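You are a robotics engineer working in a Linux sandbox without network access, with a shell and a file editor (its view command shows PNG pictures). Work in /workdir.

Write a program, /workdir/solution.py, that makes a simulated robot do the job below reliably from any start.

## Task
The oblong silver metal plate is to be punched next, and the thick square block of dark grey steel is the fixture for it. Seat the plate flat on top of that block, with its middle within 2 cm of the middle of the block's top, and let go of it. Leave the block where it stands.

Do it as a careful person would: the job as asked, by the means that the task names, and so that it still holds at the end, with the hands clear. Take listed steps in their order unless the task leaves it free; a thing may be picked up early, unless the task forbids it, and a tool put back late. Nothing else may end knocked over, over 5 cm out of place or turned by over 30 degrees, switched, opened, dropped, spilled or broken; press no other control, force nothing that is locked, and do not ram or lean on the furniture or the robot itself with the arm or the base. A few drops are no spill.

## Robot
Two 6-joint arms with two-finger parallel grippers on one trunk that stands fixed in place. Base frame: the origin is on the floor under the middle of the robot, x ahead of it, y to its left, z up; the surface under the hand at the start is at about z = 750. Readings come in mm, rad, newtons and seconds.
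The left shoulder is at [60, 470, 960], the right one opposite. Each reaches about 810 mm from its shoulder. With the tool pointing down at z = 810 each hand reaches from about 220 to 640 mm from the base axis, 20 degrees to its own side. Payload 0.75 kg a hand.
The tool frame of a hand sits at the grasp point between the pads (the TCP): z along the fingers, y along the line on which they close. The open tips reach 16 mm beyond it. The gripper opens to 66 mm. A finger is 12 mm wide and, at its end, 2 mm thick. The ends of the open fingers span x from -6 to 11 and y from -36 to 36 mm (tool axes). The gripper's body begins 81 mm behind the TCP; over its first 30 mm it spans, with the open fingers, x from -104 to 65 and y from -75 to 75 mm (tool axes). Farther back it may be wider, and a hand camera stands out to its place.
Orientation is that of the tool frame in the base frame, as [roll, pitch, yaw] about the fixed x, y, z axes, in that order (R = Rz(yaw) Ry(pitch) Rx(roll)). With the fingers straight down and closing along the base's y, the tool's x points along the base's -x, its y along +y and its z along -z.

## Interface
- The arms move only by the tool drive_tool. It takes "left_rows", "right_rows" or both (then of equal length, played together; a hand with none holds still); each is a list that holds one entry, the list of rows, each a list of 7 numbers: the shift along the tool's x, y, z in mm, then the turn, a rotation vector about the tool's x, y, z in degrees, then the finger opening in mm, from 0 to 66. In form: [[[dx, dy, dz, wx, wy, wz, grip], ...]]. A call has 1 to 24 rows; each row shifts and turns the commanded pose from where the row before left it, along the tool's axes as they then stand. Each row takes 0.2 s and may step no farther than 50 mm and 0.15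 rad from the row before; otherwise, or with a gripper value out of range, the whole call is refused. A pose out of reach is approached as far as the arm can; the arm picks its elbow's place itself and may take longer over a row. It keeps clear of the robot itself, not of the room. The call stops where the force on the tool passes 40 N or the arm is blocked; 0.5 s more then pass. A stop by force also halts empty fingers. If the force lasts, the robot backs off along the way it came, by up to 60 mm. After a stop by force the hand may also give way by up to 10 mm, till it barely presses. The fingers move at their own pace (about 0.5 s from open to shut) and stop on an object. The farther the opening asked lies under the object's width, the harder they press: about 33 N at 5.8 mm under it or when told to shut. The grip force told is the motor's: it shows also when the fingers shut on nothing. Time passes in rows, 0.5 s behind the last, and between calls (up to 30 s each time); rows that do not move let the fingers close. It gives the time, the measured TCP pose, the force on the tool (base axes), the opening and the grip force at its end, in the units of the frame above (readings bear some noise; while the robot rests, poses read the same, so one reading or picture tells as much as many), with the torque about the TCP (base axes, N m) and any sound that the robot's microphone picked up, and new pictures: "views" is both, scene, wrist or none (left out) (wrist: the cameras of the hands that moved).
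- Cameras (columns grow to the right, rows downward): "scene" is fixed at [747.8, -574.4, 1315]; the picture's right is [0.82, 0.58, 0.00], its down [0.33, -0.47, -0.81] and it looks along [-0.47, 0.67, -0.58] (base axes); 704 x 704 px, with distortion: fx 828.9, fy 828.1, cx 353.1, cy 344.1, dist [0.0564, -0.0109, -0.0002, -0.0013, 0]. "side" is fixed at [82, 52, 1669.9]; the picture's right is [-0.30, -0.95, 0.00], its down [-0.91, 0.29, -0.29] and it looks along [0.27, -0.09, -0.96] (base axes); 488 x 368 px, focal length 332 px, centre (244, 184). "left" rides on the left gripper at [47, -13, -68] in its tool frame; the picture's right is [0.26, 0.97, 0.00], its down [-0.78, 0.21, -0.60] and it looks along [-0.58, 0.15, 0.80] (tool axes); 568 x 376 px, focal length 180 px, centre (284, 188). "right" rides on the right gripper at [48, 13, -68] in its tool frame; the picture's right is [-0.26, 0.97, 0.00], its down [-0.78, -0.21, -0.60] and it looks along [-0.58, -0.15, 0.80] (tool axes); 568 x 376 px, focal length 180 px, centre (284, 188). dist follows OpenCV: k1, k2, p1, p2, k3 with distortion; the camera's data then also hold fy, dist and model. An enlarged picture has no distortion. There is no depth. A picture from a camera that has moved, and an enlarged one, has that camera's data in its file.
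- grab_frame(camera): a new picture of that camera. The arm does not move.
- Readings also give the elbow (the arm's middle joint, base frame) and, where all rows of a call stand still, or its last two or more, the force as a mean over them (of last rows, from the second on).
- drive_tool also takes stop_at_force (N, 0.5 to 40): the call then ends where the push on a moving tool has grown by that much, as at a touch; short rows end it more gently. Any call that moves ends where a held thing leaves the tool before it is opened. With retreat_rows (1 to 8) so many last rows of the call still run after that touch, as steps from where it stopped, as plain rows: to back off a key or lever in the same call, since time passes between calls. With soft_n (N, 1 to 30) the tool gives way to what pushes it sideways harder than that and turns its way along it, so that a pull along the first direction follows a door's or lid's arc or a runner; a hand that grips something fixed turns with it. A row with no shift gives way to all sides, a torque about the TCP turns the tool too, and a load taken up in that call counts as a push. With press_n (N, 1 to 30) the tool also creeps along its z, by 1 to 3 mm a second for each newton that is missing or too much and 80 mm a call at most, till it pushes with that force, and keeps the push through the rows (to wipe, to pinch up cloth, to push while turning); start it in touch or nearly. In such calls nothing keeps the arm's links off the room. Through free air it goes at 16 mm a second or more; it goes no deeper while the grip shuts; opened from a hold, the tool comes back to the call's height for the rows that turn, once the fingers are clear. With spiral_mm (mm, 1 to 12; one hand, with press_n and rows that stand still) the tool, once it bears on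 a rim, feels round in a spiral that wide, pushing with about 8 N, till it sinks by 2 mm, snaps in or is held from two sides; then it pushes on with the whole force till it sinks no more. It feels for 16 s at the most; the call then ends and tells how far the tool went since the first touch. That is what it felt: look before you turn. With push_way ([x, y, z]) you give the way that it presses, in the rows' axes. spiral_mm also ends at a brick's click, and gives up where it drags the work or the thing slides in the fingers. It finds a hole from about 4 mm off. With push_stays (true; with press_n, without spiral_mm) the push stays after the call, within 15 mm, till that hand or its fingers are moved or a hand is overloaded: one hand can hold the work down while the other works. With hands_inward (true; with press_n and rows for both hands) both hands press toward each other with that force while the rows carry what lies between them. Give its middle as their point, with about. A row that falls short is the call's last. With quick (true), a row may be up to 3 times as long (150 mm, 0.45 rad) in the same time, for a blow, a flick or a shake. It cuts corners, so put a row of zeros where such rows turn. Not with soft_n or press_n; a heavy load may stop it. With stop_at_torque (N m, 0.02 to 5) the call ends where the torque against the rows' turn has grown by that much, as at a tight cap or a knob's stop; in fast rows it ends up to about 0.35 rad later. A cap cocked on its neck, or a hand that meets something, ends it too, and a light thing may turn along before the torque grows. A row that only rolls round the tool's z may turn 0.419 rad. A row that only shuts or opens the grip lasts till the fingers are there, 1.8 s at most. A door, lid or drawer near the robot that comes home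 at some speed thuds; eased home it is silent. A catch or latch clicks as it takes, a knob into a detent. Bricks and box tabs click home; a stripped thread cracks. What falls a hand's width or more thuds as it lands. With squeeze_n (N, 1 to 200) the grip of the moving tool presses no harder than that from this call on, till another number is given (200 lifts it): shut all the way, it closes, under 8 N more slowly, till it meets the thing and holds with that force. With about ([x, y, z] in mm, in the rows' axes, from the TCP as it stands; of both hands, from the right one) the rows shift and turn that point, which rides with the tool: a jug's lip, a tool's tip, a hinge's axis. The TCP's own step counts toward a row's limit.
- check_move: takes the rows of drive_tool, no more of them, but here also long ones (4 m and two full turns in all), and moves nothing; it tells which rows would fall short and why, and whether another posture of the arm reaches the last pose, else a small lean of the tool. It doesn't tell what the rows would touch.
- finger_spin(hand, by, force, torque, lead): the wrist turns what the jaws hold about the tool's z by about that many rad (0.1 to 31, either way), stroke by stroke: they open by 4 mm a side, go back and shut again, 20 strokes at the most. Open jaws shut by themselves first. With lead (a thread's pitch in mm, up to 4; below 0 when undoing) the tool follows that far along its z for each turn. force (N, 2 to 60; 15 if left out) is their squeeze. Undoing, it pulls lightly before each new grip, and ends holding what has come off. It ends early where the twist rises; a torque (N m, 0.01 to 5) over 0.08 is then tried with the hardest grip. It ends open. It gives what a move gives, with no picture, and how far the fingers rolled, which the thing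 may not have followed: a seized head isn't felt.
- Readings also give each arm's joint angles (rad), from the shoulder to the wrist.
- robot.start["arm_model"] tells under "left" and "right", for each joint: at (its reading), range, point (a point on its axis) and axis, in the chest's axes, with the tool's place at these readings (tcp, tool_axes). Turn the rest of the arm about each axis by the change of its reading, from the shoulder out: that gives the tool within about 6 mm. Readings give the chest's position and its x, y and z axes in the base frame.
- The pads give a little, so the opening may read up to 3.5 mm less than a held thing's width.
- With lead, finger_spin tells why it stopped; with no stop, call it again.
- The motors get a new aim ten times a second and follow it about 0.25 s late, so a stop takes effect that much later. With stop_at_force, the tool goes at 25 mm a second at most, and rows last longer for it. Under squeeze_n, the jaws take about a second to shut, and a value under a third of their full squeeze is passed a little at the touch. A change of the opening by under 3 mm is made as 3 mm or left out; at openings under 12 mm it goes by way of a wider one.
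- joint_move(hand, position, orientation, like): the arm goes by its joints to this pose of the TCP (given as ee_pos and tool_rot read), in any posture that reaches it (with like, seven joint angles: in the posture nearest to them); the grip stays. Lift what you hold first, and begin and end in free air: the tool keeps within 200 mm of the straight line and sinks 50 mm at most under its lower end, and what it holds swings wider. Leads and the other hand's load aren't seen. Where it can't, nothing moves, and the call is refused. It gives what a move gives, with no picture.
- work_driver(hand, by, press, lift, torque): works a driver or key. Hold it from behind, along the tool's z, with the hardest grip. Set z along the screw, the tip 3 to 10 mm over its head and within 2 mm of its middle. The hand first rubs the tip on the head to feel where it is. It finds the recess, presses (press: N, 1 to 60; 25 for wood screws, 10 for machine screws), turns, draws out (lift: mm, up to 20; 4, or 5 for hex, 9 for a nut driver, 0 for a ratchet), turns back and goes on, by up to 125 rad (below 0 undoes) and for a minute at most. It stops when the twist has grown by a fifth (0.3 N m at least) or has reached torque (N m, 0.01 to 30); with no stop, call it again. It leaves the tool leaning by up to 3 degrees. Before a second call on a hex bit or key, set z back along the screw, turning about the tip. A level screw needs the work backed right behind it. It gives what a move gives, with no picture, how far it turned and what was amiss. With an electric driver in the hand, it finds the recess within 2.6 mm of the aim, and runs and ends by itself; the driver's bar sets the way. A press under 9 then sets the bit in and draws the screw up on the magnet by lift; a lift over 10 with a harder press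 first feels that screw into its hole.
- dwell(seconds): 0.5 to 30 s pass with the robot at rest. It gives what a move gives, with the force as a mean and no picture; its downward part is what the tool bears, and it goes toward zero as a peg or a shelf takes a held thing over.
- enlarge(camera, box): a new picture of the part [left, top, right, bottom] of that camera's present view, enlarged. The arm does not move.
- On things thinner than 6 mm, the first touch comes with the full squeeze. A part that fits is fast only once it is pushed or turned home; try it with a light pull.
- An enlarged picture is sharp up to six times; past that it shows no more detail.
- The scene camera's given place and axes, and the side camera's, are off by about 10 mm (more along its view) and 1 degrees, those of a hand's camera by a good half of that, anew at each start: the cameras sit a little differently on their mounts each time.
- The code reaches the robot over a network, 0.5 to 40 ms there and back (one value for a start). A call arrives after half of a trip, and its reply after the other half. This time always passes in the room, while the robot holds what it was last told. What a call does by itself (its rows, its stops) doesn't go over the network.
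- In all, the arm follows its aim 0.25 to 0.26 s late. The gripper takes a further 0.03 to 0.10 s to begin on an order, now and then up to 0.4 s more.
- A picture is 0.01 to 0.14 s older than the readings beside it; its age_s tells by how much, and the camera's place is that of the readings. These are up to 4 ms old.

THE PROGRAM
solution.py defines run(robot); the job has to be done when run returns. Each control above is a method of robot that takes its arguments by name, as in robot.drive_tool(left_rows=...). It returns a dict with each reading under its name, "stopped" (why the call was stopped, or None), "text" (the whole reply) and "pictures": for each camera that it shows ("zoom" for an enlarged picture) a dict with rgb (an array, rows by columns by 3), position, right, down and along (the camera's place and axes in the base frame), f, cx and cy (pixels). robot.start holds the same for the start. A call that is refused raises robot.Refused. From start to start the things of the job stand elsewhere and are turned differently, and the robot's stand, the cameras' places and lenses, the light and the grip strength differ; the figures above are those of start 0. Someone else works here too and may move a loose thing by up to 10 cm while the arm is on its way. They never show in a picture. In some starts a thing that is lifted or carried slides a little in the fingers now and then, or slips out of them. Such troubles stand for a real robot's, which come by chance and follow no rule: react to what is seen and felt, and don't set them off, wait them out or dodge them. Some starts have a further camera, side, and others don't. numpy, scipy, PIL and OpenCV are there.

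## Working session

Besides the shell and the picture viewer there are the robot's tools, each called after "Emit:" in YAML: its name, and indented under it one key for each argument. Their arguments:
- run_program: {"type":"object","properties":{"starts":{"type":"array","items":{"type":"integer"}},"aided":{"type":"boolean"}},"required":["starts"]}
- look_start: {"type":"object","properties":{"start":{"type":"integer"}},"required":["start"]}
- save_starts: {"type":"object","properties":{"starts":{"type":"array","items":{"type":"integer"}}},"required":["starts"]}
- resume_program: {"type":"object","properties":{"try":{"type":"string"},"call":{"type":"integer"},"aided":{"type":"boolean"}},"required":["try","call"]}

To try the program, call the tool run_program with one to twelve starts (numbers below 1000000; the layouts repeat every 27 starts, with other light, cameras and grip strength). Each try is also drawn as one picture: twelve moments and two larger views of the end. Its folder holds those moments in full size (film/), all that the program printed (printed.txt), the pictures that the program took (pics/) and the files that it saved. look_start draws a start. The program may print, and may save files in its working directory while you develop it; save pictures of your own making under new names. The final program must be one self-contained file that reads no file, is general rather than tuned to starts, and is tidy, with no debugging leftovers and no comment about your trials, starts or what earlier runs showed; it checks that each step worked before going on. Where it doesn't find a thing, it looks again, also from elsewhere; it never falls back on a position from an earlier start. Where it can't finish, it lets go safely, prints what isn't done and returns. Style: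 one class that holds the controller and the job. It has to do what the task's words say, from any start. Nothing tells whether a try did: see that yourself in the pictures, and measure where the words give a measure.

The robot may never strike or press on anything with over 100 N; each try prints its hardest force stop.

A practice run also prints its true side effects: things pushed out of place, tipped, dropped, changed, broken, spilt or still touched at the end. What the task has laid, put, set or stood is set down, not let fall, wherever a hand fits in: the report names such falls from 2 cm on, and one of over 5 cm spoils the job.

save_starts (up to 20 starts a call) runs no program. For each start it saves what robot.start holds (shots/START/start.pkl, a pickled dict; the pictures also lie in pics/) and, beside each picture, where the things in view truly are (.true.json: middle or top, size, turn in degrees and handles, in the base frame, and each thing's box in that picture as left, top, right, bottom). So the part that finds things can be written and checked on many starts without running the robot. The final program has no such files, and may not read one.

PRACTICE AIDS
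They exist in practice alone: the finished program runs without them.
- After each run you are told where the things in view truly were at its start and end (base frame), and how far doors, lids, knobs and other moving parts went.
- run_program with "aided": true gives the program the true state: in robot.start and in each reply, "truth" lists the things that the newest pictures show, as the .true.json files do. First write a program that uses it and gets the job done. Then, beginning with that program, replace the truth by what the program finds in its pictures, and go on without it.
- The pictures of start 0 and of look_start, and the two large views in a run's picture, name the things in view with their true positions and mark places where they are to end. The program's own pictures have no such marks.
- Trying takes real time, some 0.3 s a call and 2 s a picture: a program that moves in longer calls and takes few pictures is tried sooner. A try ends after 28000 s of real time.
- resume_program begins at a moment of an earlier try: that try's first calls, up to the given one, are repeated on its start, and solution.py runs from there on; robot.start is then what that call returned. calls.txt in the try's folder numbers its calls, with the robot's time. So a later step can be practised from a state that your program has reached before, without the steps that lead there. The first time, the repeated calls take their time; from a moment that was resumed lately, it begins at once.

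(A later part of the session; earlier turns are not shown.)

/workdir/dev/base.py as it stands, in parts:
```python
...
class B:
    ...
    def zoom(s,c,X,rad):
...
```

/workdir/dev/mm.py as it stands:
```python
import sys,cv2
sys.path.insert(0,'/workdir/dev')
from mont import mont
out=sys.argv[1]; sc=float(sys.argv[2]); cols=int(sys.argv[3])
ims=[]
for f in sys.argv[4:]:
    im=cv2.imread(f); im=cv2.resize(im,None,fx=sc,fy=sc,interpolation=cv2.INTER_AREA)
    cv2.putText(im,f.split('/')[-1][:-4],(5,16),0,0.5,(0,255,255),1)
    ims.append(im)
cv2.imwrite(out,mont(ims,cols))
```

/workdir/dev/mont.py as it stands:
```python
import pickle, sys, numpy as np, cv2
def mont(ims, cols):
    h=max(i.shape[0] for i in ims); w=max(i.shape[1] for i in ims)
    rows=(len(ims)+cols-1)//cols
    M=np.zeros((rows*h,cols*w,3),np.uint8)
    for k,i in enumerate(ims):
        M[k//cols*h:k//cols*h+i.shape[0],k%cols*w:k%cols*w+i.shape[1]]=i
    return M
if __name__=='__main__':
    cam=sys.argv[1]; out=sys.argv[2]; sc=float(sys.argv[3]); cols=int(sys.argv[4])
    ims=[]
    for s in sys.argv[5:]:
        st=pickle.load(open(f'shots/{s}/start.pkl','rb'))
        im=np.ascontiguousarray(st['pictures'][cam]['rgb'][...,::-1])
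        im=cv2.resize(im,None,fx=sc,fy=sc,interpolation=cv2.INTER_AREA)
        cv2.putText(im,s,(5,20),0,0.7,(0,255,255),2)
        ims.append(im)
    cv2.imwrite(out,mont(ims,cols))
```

```bash
cd /workdir; python3 - <<'E'
import re
for l in open('runs/005_start0/printed.txt'):
    m=re.match(r'(\S+) e \[(.*?)\] q \[(.*?)\] tau \[(.*?)\]',l)
    if not m: continue
    e,q,t=[[float(x) for x in g.split()] for g in m.groups()[1:]]
    print(m.group(1),'e',' '.join(f'{x:5.1f}' for x in e),'| q',' '.join(f'{x:6.1f}' for x in q))
E
```

```text
go e  -0.6   7.0  -0.5  -1.1 -19.4  -1.5 | q  489.7  705.3 1127.0  227.5  935.4 -538.2
go e  -0.2  10.1  15.1   3.7 -17.6  -4.1 | q  489.4  781.8 1174.1  252.9  795.5 -581.0
wait e  -0.1   8.1  13.9   3.6 -15.3  -3.4 | q  489.3  783.8 1175.3  253.0  793.2 -581.7
wait e   0.0   7.1  14.9   3.0 -16.9  -4.6 | q  489.1  784.8 1174.3  253.6  794.8 -580.4
wait e  -0.3   7.0  13.7   2.9 -15.6  -4.6 | q  489.5  784.9 1175.5  253.7  793.4 -580.5
j0+ e   1.6   6.4  12.1   2.6 -12.0  -5.9 | q  493.6  785.5 1177.2  254.0  789.9 -579.2
j0+ e   3.3   6.2   5.1  -0.4  -4.5  -1.9 | q  497.8  785.6 1184.1  257.0  782.4 -583.2
j0+ e   2.6   6.4   4.1  -0.8  -3.8  -1.1 | q  504.5  785.5 1185.1  257.4  781.6 -583.9
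j0+ e   3.1   5.7   3.4  -2.4  -0.6  -0.2 | q  510.1  786.2 1185.8  259.0  778.5 -584.8
j0w e   2.7   5.4   2.5  -1.7  -0.2  -0.9 | q  510.5  786.5 1186.8  258.3  778.0 -584.2
j0- e  -2.6   5.3   3.0  -3.0  -1.2   2.4 | q  509.8  786.5 1186.3  259.6  779.1 -587.5
j0- e  -3.5   5.8   2.1  -3.4  -2.1   4.6 | q  504.7  786.1 1187.1  260.0  780.0 -589.7
j0- e  -2.9   5.5   1.6  -2.9  -1.0   3.1 | q  498.1  786.4 1187.6  259.5  778.9 -588.2
j0- e  -3.5   5.0   1.3  -3.3  -0.4   4.0 | q  492.6  786.8 1187.9  259.9  778.3 -589.0
j0- e  -3.6   6.3  -0.1  -3.7  -0.5   5.1 | q  486.8  785.6 1189.3  260.3  778.4 -590.1
j0- e  -2.5   5.3   0.3  -3.1  -0.8   4.9 | q  479.7  786.5 1188.9  259.8  778.7 -589.9
j0- e  -4.1   4.7   2.2  -0.6  -2.2   2.3 | q  475.2  787.2 1187.0  257.2  780.0 -587.4
j0- e  -4.1   4.5   0.8  -3.5  -0.6   5.5 | q  469.2  787.4 1188.4  260.1  778.5 -590.6
j0w e  -4.4   4.9  -1.1  -1.5   1.9   2.3 | q  469.6  787.0 1190.3  258.1  776.0 -587.4
j0+ e   1.9   4.4   0.3  -1.7  -0.3  -0.1 | q  469.2  787.5 1188.9  258.3  778.2 -585.0
j0+ e   3.8   3.8   1.4  -2.6  -2.4  -0.6 | q  473.4  788.1 1187.9  259.2  780.3 -584.5
j0+ e   2.2   3.2   2.2  -2.2  -2.5  -1.4 | q  481.0  788.7 1187.0  258.9  780.4 -583.7
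j0+ e   2.4   3.3   2.2  -0.2  -4.1  -3.6 | q  486.8  788.6 1187.0  256.8  782.0 -581.5
j1+ e   1.5   8.1   2.2   0.1  -3.7  -4.6 | q  487.6  788.8 1187.0  256.5  781.6 -580.5
j1+ e   2.5   7.5   4.1  -2.9  -5.9  -0.9 | q  486.7  794.4 1185.1  259.5  783.7 -584.2
j1+ e   2.2  10.9   2.0  -2.0  -2.6  -3.0 | q  487.0  796.0 1187.2  258.6  780.5 -582.1
j1+ e   0.8   8.5   0.2  -2.8   0.9  -3.0 | q  488.4  803.3 1189.0  259.4  776.9 -582.1
j1w e   0.6   7.8   1.0  -3.2   0.7  -1.9 | q  488.6  804.1 1188.2  259.8  777.1 -583.1
j1- e   0.8   2.2   3.2  -0.9  -5.9  -4.6 | q  488.3  804.6 1186.1  257.5  783.8 -580.5
j1- e   0.4  -3.3   3.5  -4.9  -6.5   4.2 | q  488.7  805.1 1185.7  261.5  784.3 -589.3
j1- e   0.3  -8.1   4.0  -3.7 -10.2   1.3 | q  488.9  805.0 1185.2  260.3  788.1 -586.4
j1- e  -0.2 -12.7   4.6   2.1 -11.0  -1.7 | q  489.4  804.6 1184.6  254.5  788.9 -583.4
j1- e  -0.4 -17.6   4.3  -0.8  -6.2  -1.6 | q  489.6  804.4 1184.9  257.4  784.0 -583.5
j1- e   0.7 -22.2   4.5  -4.5 -12.2   3.8 | q  488.4  804.1 1184.7  261.1  790.0 -588.9
j1- e  -0.2 -27.6   6.1   0.2 -10.0  -0.5 | q  489.4  804.5 1183.1  256.4  787.9 -584.6
j1- e   0.2 -31.6   5.8  -6.2  -9.1   6.1 | q  489.0  803.4 1183.5  262.8  786.9 -591.2
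j1w e  -0.1 -32.3   8.9  -7.4  -8.6   5.3 | q  489.2  804.2 1180.3  264.0  786.4 -590.4
j1+ e  -0.2 -26.6   6.9   0.7  -7.0  -4.8 | q  489.4  803.4 1182.3  255.9  784.9 -580.3
j1+ e  -0.3 -20.9   5.6   1.4   0.1  -5.3 | q  489.5  802.8 1183.6  255.2  777.8 -579.8
j1+ e   0.2 -16.4   6.9  -2.5  -2.6  -4.0 | q  488.9  803.3 1182.3  259.1  780.5 -581.1
j1+ e   0.1  -9.9   3.8  -5.0  -5.7   4.3 | q  489.1  801.8 1185.5  261.6  783.6 -589.4
j2+ e  -0.2 -10.2   9.7  -5.7  -6.7   6.2 | q  489.4  802.0 1184.5  262.3  784.6 -591.3
j2+ e   0.4 -10.4   7.3  -8.9  -3.5   7.7 | q  488.8  802.3 1191.9  265.5  781.4 -592.7
j2+ e  -0.3 -10.3   5.5  -1.3   0.1   3.7 | q  489.4  802.2 1198.7  257.9  777.7 -588.8
j2+ e   0.1 -10.2  10.8  -3.0  -9.5   5.2 | q  489.0  802.0 1198.5  259.6  787.4 -590.3
j2w e   0.2  -9.7   9.8  -3.1  -9.1   5.4 | q  488.9  801.6 1199.4  259.7  787.0 -590.5
j2- e  -0.2  -9.8   5.1  -1.1  -7.1   0.9 | q  489.3  801.7 1199.1  257.7  785.0 -586.0
j2- e   0.3 -10.0   4.7  -2.3  -9.9  -2.3 | q  488.9  801.9 1194.5  258.9  787.8 -582.8
j2- e   0.2 -10.3   3.9   3.7 -11.4  -5.5 | q  489.0  802.2 1190.3  252.9  789.3 -579.5
j2- e   0.2  -9.4  -0.8  -3.6  -6.5  -2.3 | q  489.0  801.3 1190.0  260.2  784.4 -582.8
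j2- e  -0.3  -9.2  -5.5   1.3  -6.0  -4.5 | q  489.4  801.1 1189.7  255.3  783.9 -580.6
j2- e  -0.1  -9.8   1.4   2.1  -7.2  -5.0 | q  489.2  801.7 1177.8  254.5  785.1 -580.1
j2- e   0.0  -9.7  -0.4  -0.8  -8.6  -5.2 | q  489.1  801.5 1174.6  257.4  786.4 -579.9
j2- e  -0.2  -9.9   0.2  -0.3  -6.9  -4.9 | q  489.4  801.8 1169.0  256.9  784.8 -580.1
j2w e  -0.2  -9.7   1.0  -1.6  -6.2  -4.1 | q  489.3  801.6 1168.2  258.2  784.1 -581.0
j2+ e  -0.5  -9.3   6.0  -2.1  -5.7  -4.2 | q  489.7  801.2 1168.2  258.7  783.5 -580.9
j2+ e  -0.2 -10.2  11.2  -3.4  -5.6  -1.0 | q  489.4  802.1 1168.0  260.0  783.5 -584.0
j2+ e  -0.5  -9.7  12.3  -3.2  -5.3  -2.6 | q  489.6  801.6 1171.9  259.8  783.2 -582.5
j2+ e  -0.9 -10.0  10.5  -2.7  -4.6  -3.9 | q  490.0  801.8 1178.8  259.3  782.5 -581.2
j3+ e  -0.2  -9.4   9.9  -0.2  -7.9   1.1 | q  489.3  801.3 1179.3  271.8  785.8 -586.2
j3+ e  -0.4 -10.0  10.2   9.9  -7.3  -4.6 | q  489.6  801.9 1179.0  276.7  785.2 -580.5
j3+ e  -0.4 -10.0   9.7   7.2  -8.3  -6.3 | q  489.6  801.8 1179.5  294.4  786.2 -578.8
j3+ e  -0.5 -10.4   8.4  -2.7  -6.6   0.3 | q  489.7  802.3 1180.8  319.3  784.5 -585.4
j3w e   0.2 -10.3   7.2  -5.3  -6.5   2.2 | q  489.0  802.2 1182.1  321.9  784.3 -587.3
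j3- e  -0.2 -10.3   6.9  -5.2  -8.1  -0.2 | q  489.4  802.2 1182.3  306.9  786.0 -584.9
j3- e  -0.0 -10.7   7.8  -6.4  -8.9   2.5 | q  489.2  802.6 1181.4  293.0  786.8 -587.6
j3- e  -0.2 -10.6   8.3  -1.4  -7.7  -4.9 | q  489.4  802.5 1180.9  273.0  785.5 -580.2
j3- e   0.5 -10.2   7.2  -4.4  -8.8  -0.9 | q  488.7  802.0 1182.0  261.0  786.6 -584.2
j3- e  -0.2  -9.3   5.9  -6.8  -2.5   2.4 | q  489.4  801.1 1183.3  248.4  780.4 -587.4
j3- e  -0.5 -10.7   8.5   1.2  -6.1  -5.2 | q  489.7  802.6 1180.7  225.4  784.0 -579.9
j3- e  -0.2 -10.4   9.0  -0.6  -8.8  -2.3 | q  489.4  802.3 1180.2  212.2  786.7 -582.8
j3- e  -0.6 -10.1   8.9  -0.7 -10.1  -3.7 | q  489.7  801.9 1180.3  197.3  788.0 -581.4
j3w e  -0.9  -9.6   8.7   1.9  -9.2  -5.8 | q  490.1  801.5 1180.5  194.7  787.1 -579.2
j3+ e  -0.7  -9.8   8.2   1.5  -5.1   0.4 | q  489.8  801.6 1181.0  210.2  783.0 -585.5
j3+ e  -0.1  -9.1   6.9   8.6  -4.9  -3.6 | q  489.3  800.9 1182.4  218.0  782.8 -581.5
j3+ e   0.3 -10.1   9.4   0.2  -6.9  -2.5 | q  488.8  802.0 1179.8  241.4  784.8 -582.5
j3+ e   0.2  -9.3   8.0   3.3  -8.3   1.3 | q  489.0  801.2 1181.2  253.3  786.2 -586.4
j4+ e   0.4  -9.9   9.3   0.9  -2.0   3.1 | q  488.7  801.8 1180.0  255.7  787.9 -588.1
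j4+ e  -0.1 -10.0   8.9   2.8   2.6  -0.5 | q  489.3  801.9 1180.4  253.8  791.3 -584.6
j4+ e   0.1 -10.0   8.5   1.4  -0.5   0.7 | q  489.1  801.9 1180.8  255.2  802.4 -585.7
j4+ e   0.0  -9.7   8.6   2.6  -3.2  -0.5 | q  489.1  801.6 1180.6  254.0  813.0 -584.6
j4w e   0.0  -9.7   8.6   2.6  -3.2  -0.5 | q  489.1  801.6 1180.6  254.0  813.0 -584.6
j4- e   0.2 -10.3  10.3  -1.1 -12.9   4.0 | q  489.0  802.2 1179.0  257.7  814.8 -589.0
j4- e  -0.2  -9.9   8.9  -1.8 -17.8   2.5 | q  489.3  801.8 1180.3  258.4  811.7 -587.5
j4- e  -0.3 -10.4  10.1   2.5 -16.0  -3.4 | q  489.5  802.3 1179.1  254.1  801.9 -581.6
j4- e   0.5  -9.8   8.2  -5.8 -13.4   6.2 | q  488.7  801.7 1181.0  262.4  791.3 -591.3
j4- e   0.3 -10.2  10.3   0.1  -8.5  -1.1 | q  488.8  802.1 1178.9  256.5  778.4 -584.0
j4- e   0.1  -9.4   9.7   1.3 -13.7  -2.2 | q  489.1  801.3 1179.5  255.3  775.5 -582.8
j4- e   0.4  -9.4  10.2   0.6 -17.9  -1.5 | q  488.7  801.3 1179.0  256.1  771.7 -583.6
j4- e   0.6  -9.3  10.7  -6.2 -12.7   6.1 | q  488.5  801.2 1178.5  262.8  758.6 -591.1
j4w e   0.9  -9.2  10.4  -5.8 -12.4   5.2 | q  488.3  801.0 1178.8  262.4  758.3 -590.2
j4+ e   1.1  -9.6   9.8  -6.2  -3.5   5.8 | q  488.1  801.5 1179.4  262.8  757.4 -590.9
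j4+ e   0.2  -9.6   8.7  -4.2  -0.7   2.9 | q  489.0  801.4 1180.5  260.8  762.5 -588.0
j4+ e   0.9  -9.8   9.1  -7.5   2.1   6.8 | q  488.3  801.7 1180.1  264.1  767.8 -591.9
j4+ e   0.7 -10.3   9.7  -1.9  -9.0   0.7 | q  488.4  802.1 1179.6  258.5  786.9 -585.8
j5+ e   0.4  -9.7   8.6  -1.2  -8.1   5.2 | q  488.7  801.6 1180.6  257.9  785.9 -575.2
j5+ e   0.5 -10.2   9.8  -3.6  -9.6   6.3 | q  488.6  802.1 1179.4  260.2  787.5 -561.4
j5+ e   0.2  -9.6   8.2   1.2  -7.2   3.3 | q  488.9  801.5 1181.1  255.4  785.1 -543.3
j5+ e   0.4 -10.6  10.6  -1.0 -10.4   5.1 | q  488.8  802.5 1178.7  257.6  788.3 -530.2
j5w e   0.4 -10.7  10.5  -1.0 -10.2   5.2 | q  488.8  802.6 1178.7  257.6  788.0 -530.3
j5- e   1.3 -11.0  10.4  -3.3  -4.1   3.7 | q  487.9  802.9 1178.8  259.9  782.0 -543.8
j5- e   0.7 -10.1   8.4   0.1  -1.7  -6.8 | q  488.5  802.0 1180.8  256.5  779.6 -548.3
j5- e   1.1 -11.1  10.7   0.0  -5.7  -5.2 | q  488.0  803.0 1178.5  256.6  783.6 -564.9
j5- e   0.2  -9.3   7.2   0.6  -8.6  -7.6 | q  489.0  801.1 1182.0  256.0  786.5 -577.5
j5- e   0.4 -10.0   9.1  -1.1 -10.8  -2.3 | q  488.8  801.9 1180.2  257.7  788.6 -597.8
j5- e   1.1 -10.3   8.5  -2.3  -5.5  -4.8 | q  488.1  802.2 1180.7  258.9  783.4 -610.3
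j5- e   0.7  -9.4   6.4   1.0  -6.1  -6.7 | q  488.5  801.2 1182.8  255.6  784.0 -623.4
j5- e   0.4 -10.7   9.5   0.8  -6.6  -3.1 | q  488.7  802.5 1179.7  255.8  784.5 -642.0
j5w e   0.5 -10.3   8.5   0.6  -5.9  -2.8 | q  488.6  802.2 1180.7  256.0  783.8 -642.3
j5+ e   0.2 -10.0   7.6   2.0  -4.8   2.0 | q  488.9  801.9 1181.6  254.6  782.6 -632.1
j5+ e   0.7 -10.5   8.4  -4.6  -6.3   7.5 | q  488.4  802.4 1180.8  261.2  784.2 -622.6
j5+ e   1.2 -10.6   8.6  -2.7  -6.7   6.1 | q  487.9  802.5 1180.6  259.3  784.6 -606.2
j5+ e   0.5 -10.8   9.6  -0.8  -7.9   4.4 | q  488.7  802.6 1179.7  257.4  785.8 -589.5
go e   5.5 -36.1  -2.3   2.1  -1.3   6.5 | q  927.1  700.5 1122.9 -191.9  957.6  445.1
go e 359.4   7.8 -44.1 -42.4  45.0 186.5 | q  981.3  701.0 1118.7 -304.3 1020.8  719.1
```

```bash
cd /workdir; P=runs/005_start0/pics; ls $P/*.png | xargs -n1 basename | tr '\n' ' '; python3 dev/mm.py dev/m1.png 1 2 $P/001_zoom.png $P/002_zoom.png
```

```text
000_left.png 000_right.png 000_scene.png 000_side.png 001_zoom.png 002_zoom.png 004_zoom.png 006_zoom.png 016_zoom.png 028_zoom.png 039_zoom.png 051_zoom.png 062_zoom.png 073_zoom.png 085_zoom.png 096_zoom.png 108_zoom.png 119_zoom.png 130_zoom.png 142_zoom.png 149_right.png 149_scene.png 
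```

View /workdir/dev/m1.png

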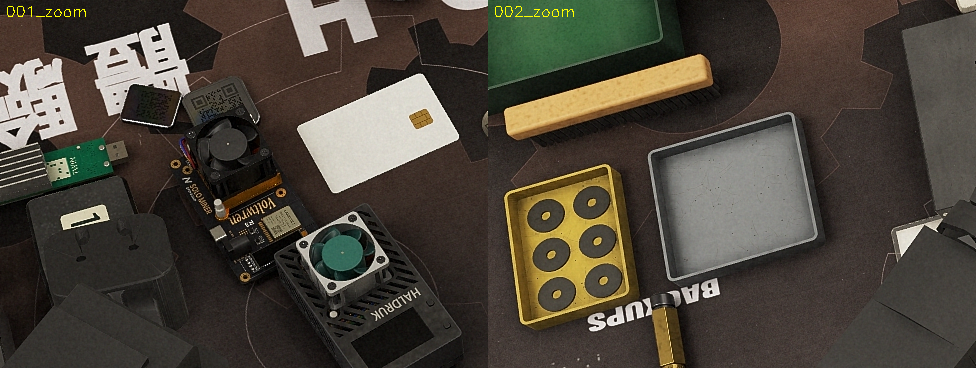

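```bash
cd /workdir; cat > dev/vis.py <<'E'
UP = np.array([0.0, 0.0, 1.0])
PLATE = np.array([40.0, 41.7, 4.0])
PLATE_CORNER = 7.0
PITCH = 1.137
BLOCK, BLOCK_HIGH, POCKET, POCKET_DEEP, BORDER = 72.0, 20.0, 42.0, 3.0, 46.4
TABLE = 750.0


def frame(R=np.eye(3), p=(0, 0, 0)):
    T = np.eye(4)
    T[:3, :3], T[:3, 3] = R, p
    return T


def turn(w):
    return Rot.from_rotvec(w).as_matrix()


def level(x, y, z, yaw=0.0):
    return frame(turn(UP * yaw), (x, y, z))


def apply(T, X):
    return np.asarray(X, float) @ T[:3, :3].T + T[:3, 3]


def yaw_of(T):
    return np.arctan2(T[1, 0], T[0, 0])


def tilt_of(T):
    return np.degrees(np.arccos(np.clip(T[2, 2], -1, 1)))


def project(pic, X):
    d = np.asarray(X) - pic["position"]
    z = d @ pic["along"]
    behind = z < 5
    z = np.maximum(z, 5)
    x, y = d @ pic["right"] / z, d @ pic["down"] / z
    if pic.get("dist") is not None:
        k1, k2, p1, p2, k3 = pic["dist"]
        r = np.minimum(x * x + y * y, 1.0)
        k = 1 + r * (k1 + r * (k2 + r * k3))
        x, y = x * k + 2 * p1 * x * y + p2 * (r + 2 * x * x), y * k + 2 * p2 * x * y + p1 * (r + 2 * y * y)
    uv = np.stack([pic["cx"] - 0.5 + pic["f"] * x, pic["cy"] - 0.5 + pic.get("fy", pic["f"]) * y], -1)
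    return np.where(behind[..., None], -1e4, uv)


def inside(pic, uv, margin=1):
    h, w = pic["rgb"].shape[:2]
    return (uv[..., 0] >= margin) & (uv[..., 0] <= w - 1 - margin) & (uv[..., 1] >= margin) & (uv[..., 1] <= h - 1 - margin)


def resolution(pic, X):
    """Pixels per millimetre at X."""
    return pic["f"] / max((X - pic["position"]) @ pic["along"], 5)


def shade(pic, uv, blur=0.0):
    """Log brightness at these pixels."""
    grey = pic["rgb"].mean(2, dtype=np.float32)
    if blur > 0.4:
        grey = cv2.GaussianBlur(grey, (0, 0), blur)
    uv = uv.astype(np.float32)
    return np.log(cv2.remap(grey, uv[..., 0], uv[..., 1], cv2.INTER_LINEAR, borderMode=cv2.BORDER_REPLICATE) + 15)


def top_view(pic, T, half, step):
    """The plane z = 0 of frame T as seen in the picture: rows along y, columns along x."""
    t = np.arange(-round(half / step), round(half / step) + 1) * step
    x, y = np.meshgrid(t, t)
    uv = project(pic, apply(T, np.stack([x, y, 0 * x], -1)))
    return shade(pic, uv, 0.35 * step * resolution(pic, T[:3, 3])), inside(pic, uv)


def square_edges(half, z, count, sign, span=0.85, centre=(0, 0)):
    """Rows of point, tangent, outward normal and sign of the step (+1: brighter outside, 0: either)."""
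    half, rows = np.broadcast_to(half, 2), []
    for n in ((1, 0), (0, 1), (-1, 0), (0, -1)):
        n, t = np.array(n), np.array([-n[1], n[0]])
        for s in np.linspace(-span, span, count):
            rows.append([*(centre + (n + s * t) * half), z, *t, 0, *n, 0, sign])
    return np.array(rows, float)


FINDERS = np.array([[-9, 9], [9, 9], [9, -9]]) * PITCH
RINGS = ((3.8, 1), (2.68, -1), (1.5, 1))


def plate_outline():
    rows = list(square_edges(PLATE[:2] / 2, -0.3, 9, 0, 0.62))
    for a in np.radians([20, 45, 70] + 90 * np.arange(4)[:, None]).ravel():
        n = np.array([np.cos(a), np.sin(a)])
        rows.append([*(np.sign(n) * (PLATE[:2] / 2 - PLATE_CORNER) + PLATE_CORNER * n), -0.3, -n[1], n[0], 0, *n, 0, 0])
    return np.array(rows)


def plate_marks():
    return np.vstack([square_edges(h * PITCH, 0, 3, s, 0.55, c) for c in FINDERS for h, s in RINGS])


def plate_face(step):
    """The engraving, as darkness from 0 to 1, over the middle 34 mm of the plate."""
    fine = 0.1
    n = round(17 / step)
    t = np.arange(-round((n + 2) * step / fine), round((n + 2) * step / fine) + 1) * fine
    x, y = np.meshgrid(t / PITCH, t / PITCH)
    face = (np.hypot(x - x.round(), y + 0.345 - (y + 0.345).round()) < 0.34) & (np.maximum(abs(x), abs(y + 0.345 - 0.69 * 0)) < 12.5)
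    for cx, cy in FINDERS / PITCH:
        d = np.maximum(abs(x - cx), abs(y - cy))
        face = np.where(d < 4.3, ((d < 3.8) & (d > 2.68)) | (d < 1.5), face)
    face = cv2.GaussianBlur(face.astype(np.float32), (0, 0), 0.5 * step / fine)
    pick = len(t) // 2 + np.round(np.arange(-n, n + 1) * step / fine).astype(int)
    return face[np.ix_(pick, pick)]


def find_edges(pic, T, edges, reach):
    """For each model edge point: how far along its normal the picture's edge lies, and how strong it is."""
    res = resolution(pic, T[:3, 3])
    step = max(reach / 16, 0.35 / res)
    n = int(np.ceil(reach / step)) + 3
    s = np.arange(-n, n + 1) * step
    X = edges[:, None, None, 0:3] + s[:, None] * edges[:, None, None, 6:9] + np.linspace(-0.6, 0.6, 5)[:, None, None] * edges[:, None, None, 3:6]
    uv = project(pic, apply(T, X))
    line = shade(pic, uv.reshape(len(edges), -1, 2), 0.5 * step * res).reshape(len(edges), 5, -1).mean(1)
    line = gaussian_filter1d(line, 1.0, axis=1)
    rise = line[:, 4:] - line[:, :-4]
    rise = np.where(edges[:, 9:] == 0, abs(rise), rise * edges[:, 9:])
    s = s[2:-2]
    peak = (rise[:, 1:-1] >= rise[:, :-2]) & (rise[:, 1:-1] > rise[:, 2:])
    k = 1 + np.argmax(peak * np.sqrt(np.maximum(rise[:, 1:-1], 0)) * np.exp(-0.7 * (s[1:-1] / reach) ** 2), 1)
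    i = np.arange(len(edges))
    a, b, c = rise[i, k - 1], rise[i, k], rise[i, k + 1]
    off = s[k] + step * np.clip(0.5 * (a - c) / np.minimum(a - 2 * b + c, -1e-9), -1, 1)
    seen = inside(pic, uv).all((1, 2))
    return off, np.where(seen & peak[i, k - 1], b, 0), seen


def fit_edges(pic, T, model, reaches, tilt=6.0, depth=15.0):
    """Move the pose T till the model's edges lie on the picture's; tilt and depth say how well they are known."""
    T0 = T.copy()
    ray = T[:3, 3] - pic["position"]
    ray /= np.linalg.norm(ray)
    for reach in reaches:
        edges = model(T)
        off, strength, seen = find_edges(pic, T, edges, reach)
        res = resolution(pic, T[:3, 3])
        target = project(pic, apply(T, edges[:, :3] + off[:, None] * edges[:, 6:9]))
        tangent = project(pic, apply(T, edges[:, :3] + off[:, None] * edges[:, 6:9] + 0.1 * edges[:, 3:6])) - target
        normal = tangent[:, ::-1] * [1, -1] / (np.linalg.norm(tangent, axis=1, keepdims=True) + 1e-9)
        scale = max(0.2 * reach, 0.5 / res)

        def misses(x):
            M = T @ frame(turn(x[:3] / 30), x[3:])
            e = ((project(pic, apply(M, edges[:, :3])) - target) * normal).sum(1) / res
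            lean = np.degrees(np.cross(M[:3, 2], T0[:3, 2])) / tilt
            return M, np.r_[e / scale, 3 * lean, 3 * (M[:3, 3] - T0[:3, 3]) @ ray / depth]

        x, n = np.zeros(6), len(edges)
        e = misses(x)[1]
        J = np.stack([misses(d)[1] - e for d in np.eye(6) * 0.01], 1) / 0.01
        for soft in (5, 2.5, 1.5, 1, 1):
            e = misses(x)[1]
            w = np.r_[np.clip(strength / 0.04, 0, 1) / (1 + (e[:n] / soft) ** 2) ** 1.5, np.ones(4)]
            x -= np.linalg.solve(J.T @ (J * w[:, None]) + 1e-3 * np.eye(6), J.T @ (w * e))
        T, e = misses(x)
    hit = (abs(e[:n]) < 2) & (strength > 0.015)
    return T, hit, seen
E
cat > dev/t1.py <<'E'
import numpy as np, cv2, json, glob, time, pickle
from scipy.spatial.transform import Rotation as Rot
from scipy.ndimage import gaussian_filter1d
np.set_printoptions(precision=2, suppress=True, linewidth=160)
exec(open('dev/vis.py').read())
def load(f):
    j=json.load(open(f[:-4]+'.json')); j={k:np.array(v) if isinstance(v,list) else v for k,v in j.items()}
    j['rgb']=cv2.imread(f)[...,::-1].copy(); return j
def match_face(pic,T,half,step=0.5,yaws=(0,)):
    face=-plate_face(step); best=(-1,None)
    for a in yaws:
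      for sx in (0.9,1,1.1):
       for sy in (0.9,1,1.1):
        M=T@level(0,0,0,a)
        v,ok=top_view(pic,M@np.diag([sx,sy,1,1]),half+17,step)
        r=cv2.matchTemplate(v,face,cv2.TM_CCOEFF_NORMED)
        _,m,_,(x,y)=cv2.minMaxLoc(r); c=(len(r)-1)/2
        if m>best[0]: best=(m,M@level((x-c)*step*sx,(y-c)*step*sy,0))
    return best
if __name__=='__main__':
    print(set(str(pickle.load(open(f'shots/{s}/start.pkl','rb'))['pictures'][c].get('model'))+c for s in range(40) for c in('scene','side','left')))
    marks=plate_marks(); out=plate_outline()
    for f in ['runs/003_start0/pics/001_zoom.png','runs/003_start0/pics/007_zoom.png']+sorted(glob.glob('runs/005_start0/pics/*zoom.png'))[2:]:
        pic=load(f); t=time.time()
        m,T=match_face(pic,level(583,-148,755,np.radians(143)),20,yaws=np.radians([-4,0,4,176,180,184]))
        T,hit,seen=fit_edges(pic,T,lambda T:np.vstack([marks,out]),(2,1.2,0.8,0.5))
        T,hit,seen=fit_edges(pic,T,lambda T:marks,(0.5,0.4),20,50)
        off,st,_=find_edges(pic,T,out,0.8)
        print(f[-12:],round(m,2),hit.mean().round(2),T[:3,3],np.degrees(Rot.from_matrix(T[:3,:3]).as_euler('ZYX')),off[:36].reshape(4,9).mean(1),off[36:].mean().round(2),round(time.time()-t,2))
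E
python3 dev/t1.py
```

```text
{'Noneside', 'Noneleft', 'radialscene'}
001_zoom.png 0.72 1.0 [ 575.28 -152.33  766.63] [142.63  -0.43   0.09] [-0.1   0.11  0.19  0.1 ] 0.07 0.88
007_zoom.png 0.71 1.0 [ 587.94 -145.13  760.96] [142.99   0.72  -0.69] [0.5  0.33 0.17 0.05] 0.24 0.37
004_zoom.png 0.79 1.0 [ 582.28 -146.95  756.94] [143.45   0.41  -0.09] [ 0.24  0.18  0.23 -0.14] 0.16 0.39
006_zoom.png 0.72 1.0 [ 581.46 -146.52  757.15] [143.51   0.34  -0.05] [ 0.24  0.17  0.24 -0.12] 0.14 0.35
016_zoom.png 0.69 1.0 [ 581.47 -146.4   757.53] [143.53   0.34  -0.02] [ 0.28  0.16  0.27 -0.08] 0.15 0.42
028_zoom.png 0.61 1.0 [ 581.08 -146.73  757.16] [143.56   0.32   0.04] [ 0.26  0.16  0.24 -0.08] 0.14 0.34
039_zoom.png 0.72 1.0 [ 581.26 -146.47  757.33] [143.55   0.34   0.01] [ 0.26  0.15  0.28 -0.06] 0.14 0.42
051_zoom.png 0.71 1.0 [ 581.28 -146.3   757.36] [143.54   0.32   0.03] [ 0.26  0.16  0.24 -0.08] 0.15 0.36
062_zoom.png 0.71 1.0 [ 581.27 -146.47  757.62] [143.54   0.33   0.02] [ 0.27  0.14  0.28 -0.05] 0.17 0.44
073_zoom.png 0.73 1.0 [ 581.21 -146.71  757.24] [143.53   0.33   0.01] [ 0.25  0.17  0.27 -0.09] 0.16 0.35
085_zoom.png 0.72 1.0 [ 581.42 -146.75  757.11] [143.53   0.35  -0.  ] [ 0.27  0.16  0.18 -0.09] 0.14 0.39
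096_zoom.png 0.65 1.0 [ 581.13 -146.35  757.55] [143.54   0.32   0.04] [ 0.3   0.16  0.24 -0.06] 0.15 0.41
108_zoom.png 0.69 1.0 [ 581.54 -146.65  757.42] [143.52   0.33   0.02] [ 0.27  0.15  0.22 -0.07] 0.15 0.34
119_zoom.png 0.69 1.0 [ 581.31 -146.66  757.49] [143.56   0.34  -0.02] [ 0.25  0.16  0.26 -0.1 ] 0.14 0.34
130_zoom.png 0.7 1.0 [ 581.18 -146.42  757.39] [143.56   0.32  -0.01] [ 0.26  0.16  0.26 -0.1 ] 0.13 0.36
142_zoom.png 0.71 1.0 [ 581.39 -146.59  757.51] [143.55   0.32   0.05] [ 0.29  0.15  0.25 -0.08] 0.12 0.38
```

```bash
cd /workdir; cat >> dev/vis.py <<'E'


def side_steps(view, step, half, span, slack):
    """For a square centred on each pixel: the drop in brightness going outward over each of its four sides."""
    out, k, h = [], round(2 * span / step) | 1, round(half / step)
    wide = 2 * round(slack / step) + 1
    for axis, (dx, dy) in ((1, (1, 0)), (0, (0, 1))):
        g = cv2.blur(cv2.Sobel(view, cv2.CV_32F, dx, dy, ksize=3, scale=0.25), (1, k) if dx else (k, 1))
        kernel = np.ones((1, wide) if dx else (wide, 1), np.uint8)
        rising, falling = cv2.dilate(g, kernel), cv2.dilate(-g, kernel)
        out.append((np.roll(falling, -h, axis), np.roll(rising, -h, axis)))
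        out.append((np.roll(rising, h, axis), np.roll(falling, h, axis)))
    return np.maximum(np.array(out), 0)


def square_candidates(pic, centre, half, step, heights, score, count):
    """Poses of the best squares on level planes round centre, as rated by score(turned top views)."""
    views = [top_view(pic, level(*centre[:2], z), half, step) for z in heights]
    n = len(views[0][0])
    found = []
    for yaw in range(0, 90, 5):
        M = cv2.getRotationMatrix2D(((n - 1) / 2,) * 2, yaw, 1)
        rating = score([cv2.warpAffine(v, M, (n, n), borderMode=cv2.BORDER_REPLICATE) for v, _ in views])
        rating *= cv2.warpAffine(views[0][1].astype(np.float32), M, (n, n))
        rows, cols = np.nonzero((rating == cv2.dilate(rating, np.ones((9, 9), np.uint8))) & (rating > 0))
        for i in np.argsort(-rating[rows, cols])[:2 * count]:
            spot = (np.array([cols[i], rows[i]]) - (n - 1) / 2) * step
            found.append((rating[rows[i], cols[i]], level(*centre[:2], heights[0], np.radians(yaw)) @ level(*spot, 0)))
    best = []
    for rating, T in sorted(found, key=lambda c: -c[0]):
        if all(np.linalg.norm(T[:2, 3] - B[:2, 3]) > 18 for _, B in best):
            best.append((rating, T))
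    return best[:count]


def plate_candidates(pic, centre, half, z, slack=1.5, count=24):
    step = 1.5

    def score(views):
        sides = side_steps(views[0], step, 20.4, 13, slack)
        drop = np.maximum(sides[:, 0], 0.5 * sides[:, 1])
        flat = cv2.blur(views[0] ** 2, (21, 21)) - cv2.blur(views[0], (21, 21)) ** 2
        return (drop / (drop + 0.15)).prod(0) ** 0.25 * np.exp(-np.maximum(flat, 0) / 0.3 ** 2)

    return square_candidates(pic, centre, half, step, [z], score, count)


def block_candidates(pic, centre, half, z, slack=1.5, count=8):
    step = 1.5

    def score(views):
        top, foot = (side_steps(v, step, BLOCK / 2, 30, slack).max(1) for v in views)
        pocket = side_steps(views[0], step, 21.5, 18, slack).max(1)
        rim = cv2.blur(views[0] ** 2, (41, 41)) - cv2.blur(views[0], (41, 41)) ** 2
        outer = np.maximum(top, 0.7 * foot)
        return (outer / (outer + 0.2)).prod(0) ** 0.25 * (0.5 + (pocket / (pocket + 0.04)).mean(0)) * np.exp(-np.maximum(rim, 0) / 0.6 ** 2)

    return square_candidates(pic, centre, half, step, [z, z - BLOCK_HIGH], score, count)
E
cat > dev/t2.py <<'E'
exec(open('dev/t1.py').read().split("if __name__")[0])
import sys
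for s in range(40):
    st=pickle.load(open(f'shots/{s}/start.pkl','rb'))
    th={t['name']:t for t in json.load(open(f'shots/{s}/pics/000_scene.true.json'))['things']}
    P=np.array(th['oblong blank backup plate']['centre']); B=np.array(th['steel punching block']['centre'])
    line=f'{s:2d}'
    for cam in('scene','side'):
        pic=st['pictures'][cam]; t=time.time()
        for X,c in((P,plate_candidates(pic,(450,0),620,755)),(B,block_candidates(pic,(450,0),620,770))):
            d=[np.linalg.norm(T[:2,3]-X[:2]) for _,T in c]; k=int(np.argmin(d))
            line+=f' | rank {k:2d} d {d[k]:4.0f} sc {c[k][0]:.2f} oth {c[0 if k else 1][0]:.2f}'
    print(line,round(time.time()-t,1))
E
python3 dev/t2.py
```

```text
 0 | rank  0 d   14 sc 0.85 oth 0.58 | rank  6 d   10 sc 0.42 oth 0.80 | rank  0 d    2 sc 0.81 oth 0.78 | rank  0 d    7 sc 0.80 oth 0.65 2.9
 1 | rank  0 d   13 sc 0.83 oth 0.71 | rank  0 d   13 sc 0.83 oth 0.65 | rank  1 d   10 sc 0.75 oth 0.75 | rank  0 d    7 sc 0.72 oth 0.60 3.3
 2 | rank  0 d   18 sc 0.83 oth 0.70 | rank  0 d   21 sc 0.81 oth 0.60 | rank  0 d    7 sc 0.83 oth 0.65 | rank  3 d  240 sc 0.48 oth 0.52 3.0
 3 | rank  1 d   16 sc 0.77 oth 0.83 | rank  0 d   13 sc 0.94 oth 0.58 | rank  1 d   23 sc 0.77 oth 0.77 | rank  0 d   21 sc 0.79 oth 0.69 3.2
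 4 | rank  0 d   33 sc 0.80 oth 0.79 | rank  3 d   12 sc 0.53 oth 0.79 | rank  1 d    5 sc 0.75 oth 0.77 | rank  0 d    3 sc 0.67 oth 0.55 3.0
 5 | rank  0 d   12 sc 0.83 oth 0.72 | rank  0 d   17 sc 0.86 oth 0.57 | rank  0 d    9 sc 0.76 oth 0.69 | rank  0 d    7 sc 0.70 oth 0.57 2.8
 6 | rank  1 d   18 sc 0.78 oth 0.84 | rank  0 d   13 sc 0.83 oth 0.63 | rank  1 d    5 sc 0.72 oth 0.74 | rank  7 d  457 sc 0.52 oth 0.68 2.9
 7 | rank  0 d   18 sc 0.85 oth 0.67 | rank  2 d   10 sc 0.67 oth 0.90 | rank  0 d   18 sc 0.83 oth 0.71 | rank  0 d   10 sc 0.74 oth 0.63 3.3
 8 | rank  0 d    3 sc 0.82 oth 0.71 | rank  0 d   12 sc 0.92 oth 0.65 | rank  0 d   12 sc 0.83 oth 0.70 | rank  0 d   13 sc 0.75 oth 0.67 3.1
 9 | rank  0 d   11 sc 0.82 oth 0.71 | rank  0 d   11 sc 0.88 oth 0.62 | rank  0 d    6 sc 0.85 oth 0.68 | rank  0 d    7 sc 0.75 oth 0.71 3.1
10 | rank  0 d   11 sc 0.84 oth 0.72 | rank  0 d    9 sc 0.79 oth 0.55 | rank  0 d    9 sc 0.80 oth 0.80 | rank  0 d    9 sc 0.79 oth 0.52 4.0
11 | rank  1 d   50 sc 0.81 oth 0.86 | rank  1 d   52 sc 0.66 oth 0.71 | rank  1 d    2 sc 0.81 oth 0.83 | rank  1 d    1 sc 0.80 oth 0.80 3.2
12 | rank  0 d   13 sc 0.83 oth 0.70 | rank  0 d   23 sc 0.86 oth 0.51 | rank  0 d   24 sc 0.81 oth 0.68 | rank  0 d   20 sc 0.81 oth 0.65 3.0
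13 | rank  1 d   39 sc 0.77 oth 0.80 | rank  1 d   33 sc 0.60 oth 0.62 | rank  0 d   11 sc 0.81 oth 0.78 | rank  0 d   11 sc 0.76 oth 0.66 3.2
14 | rank  0 d    4 sc 0.82 oth 0.70 | rank  0 d    8 sc 0.86 oth 0.55 | rank  0 d   11 sc 0.77 oth 0.72 | rank  0 d    8 sc 0.71 oth 0.63 3.2
15 | rank  0 d    7 sc 0.84 oth 0.72 | rank  0 d   13 sc 0.82 oth 0.62 | rank  0 d    2 sc 0.80 oth 0.75 | rank  0 d    4 sc 0.75 oth 0.65 3.2
16 | rank  0 d   15 sc 0.81 oth 0.72 | rank  0 d   18 sc 0.97 oth 0.57 | rank  0 d   15 sc 0.83 oth 0.73 | rank  0 d   14 sc 0.79 oth 0.73 3.1
17 | rank  0 d   15 sc 0.83 oth 0.72 | rank  0 d   16 sc 0.83 oth 0.51 | rank  0 d    2 sc 0.84 oth 0.68 | rank  0 d    2 sc 0.78 oth 0.60 3.0
18 | rank  0 d   12 sc 0.82 oth 0.82 | rank  2 d    9 sc 0.51 oth 0.68 | rank  0 d   11 sc 0.82 oth 0.70 | rank  3 d  267 sc 0.57 oth 0.66 2.8
19 | rank  0 d    3 sc 0.83 oth 0.70 | rank  3 d    9 sc 0.55 oth 0.83 | rank  0 d   10 sc 0.80 oth 0.79 | rank  4 d   14 sc 0.61 oth 0.77 1.5
20 | rank  0 d    8 sc 0.85 oth 0.69 | rank  0 d   23 sc 0.74 oth 0.51 | rank  0 d   16 sc 0.81 oth 0.71 | rank  2 d   16 sc 0.66 oth 0.70 1.7
21 | rank  0 d    3 sc 0.85 oth 0.71 | rank  0 d    7 sc 0.81 oth 0.53 | rank  0 d    4 sc 0.80 oth 0.66 | rank  0 d    3 sc 0.69 oth 0.64 1.6
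22 | rank  1 d   17 sc 0.77 oth 0.85 | rank  0 d   17 sc 0.91 oth 0.69 | rank  0 d    5 sc 0.79 oth 0.77 | rank  0 d    5 sc 0.73 oth 0.61 1.6
23 | rank  0 d   15 sc 0.82 oth 0.73 | rank  0 d   14 sc 0.90 oth 0.62 | rank  1 d   21 sc 0.79 oth 0.83 | rank  0 d   20 sc 0.82 oth 0.62 1.6
24 | rank  0 d    8 sc 0.86 oth 0.72 | rank  0 d    6 sc 0.67 oth 0.58 | rank  0 d   10 sc 0.83 oth 0.76 | rank  0 d    8 sc 0.82 oth 0.67 1.6
25 | rank  0 d   20 sc 0.81 oth 0.73 | rank  2 d   15 sc 0.57 oth 0.85 | rank  0 d   20 sc 0.78 oth 0.64 | rank  0 d   23 sc 0.83 oth 0.67 1.6
26 | rank  0 d    8 sc 0.83 oth 0.70 | rank  0 d   16 sc 0.84 oth 0.62 | rank  0 d    5 sc 0.82 oth 0.60 | rank  0 d   58 sc 0.64 oth 0.55 1.6
27 | rank  0 d    8 sc 0.82 oth 0.71 | rank  0 d    5 sc 0.92 oth 0.64 | rank  0 d   15 sc 0.79 oth 0.51 | rank  0 d    9 sc 0.64 oth 0.52 1.7
28 | rank  0 d   12 sc 0.81 oth 0.71 | rank  0 d   10 sc 0.89 oth 0.68 | rank  0 d    5 sc 0.80 oth 0.80 | rank  0 d    5 sc 0.81 oth 0.65 1.7
29 | rank  0 d    5 sc 0.83 oth 0.72 | rank  0 d    5 sc 0.79 oth 0.51 | rank  0 d    7 sc 0.78 oth 0.71 | rank  0 d    3 sc 0.71 oth 0.62 1.7
30 | rank  0 d   13 sc 0.85 oth 0.67 | rank  0 d   14 sc 0.66 oth 0.56 | rank  1 d    8 sc 0.79 oth 0.80 | rank  0 d   12 sc 0.81 oth 0.67 1.6
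31 | rank  1 d   24 sc 0.83 oth 0.84 | rank  0 d   17 sc 0.64 oth 0.53 | rank  0 d    8 sc 0.83 oth 0.69 | rank  0 d    8 sc 0.85 oth 0.71 1.6
32 | rank  0 d   21 sc 0.83 oth 0.69 | rank  0 d   15 sc 0.69 oth 0.57 | rank  0 d   10 sc 0.80 oth 0.65 | rank  0 d    7 sc 0.70 oth 0.53 1.6
33 | rank  0 d   19 sc 0.84 oth 0.72 | rank  0 d   25 sc 0.77 oth 0.62 | rank  0 d   11 sc 0.82 oth 0.76 | rank  3 d    6 sc 0.56 oth 0.66 1.7
34 | rank  1 d   37 sc 0.84 oth 0.84 | rank  0 d   23 sc 0.90 oth 0.60 | rank  0 d   12 sc 0.79 oth 0.72 | rank  0 d   10 sc 0.78 oth 0.61 1.6
35 | rank  1 d   11 sc 0.79 oth 0.79 | rank  0 d   16 sc 0.68 oth 0.64 | rank  0 d   28 sc 0.77 oth 0.66 | rank  1 d   29 sc 0.56 oth 0.62 1.5
36 | rank  0 d   11 sc 0.86 oth 0.72 | rank  0 d    8 sc 0.70 oth 0.57 | rank  0 d    6 sc 0.83 oth 0.76 | rank  0 d    5 sc 0.81 oth 0.68 1.8
37 | rank  0 d   13 sc 0.82 oth 0.72 | rank  1 d   12 sc 0.61 oth 0.87 | rank  0 d    5 sc 0.83 oth 0.71 | rank  0 d    5 sc 0.68 oth 0.67 1.8
38 | rank  0 d    9 sc 0.81 oth 0.73 | rank  0 d   16 sc 0.89 oth 0.63 | rank  0 d   19 sc 0.80 oth 0.77 | rank  0 d   18 sc 0.80 oth 0.67 1.7
39 | rank  0 d   28 sc 0.82 oth 0.71 | rank  0 d   27 sc 0.86 oth 0.57 | rank  0 d    4 sc 0.77 oth 0.68 | rank  0 d    2 sc 0.78 oth 0.65 1.8
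```

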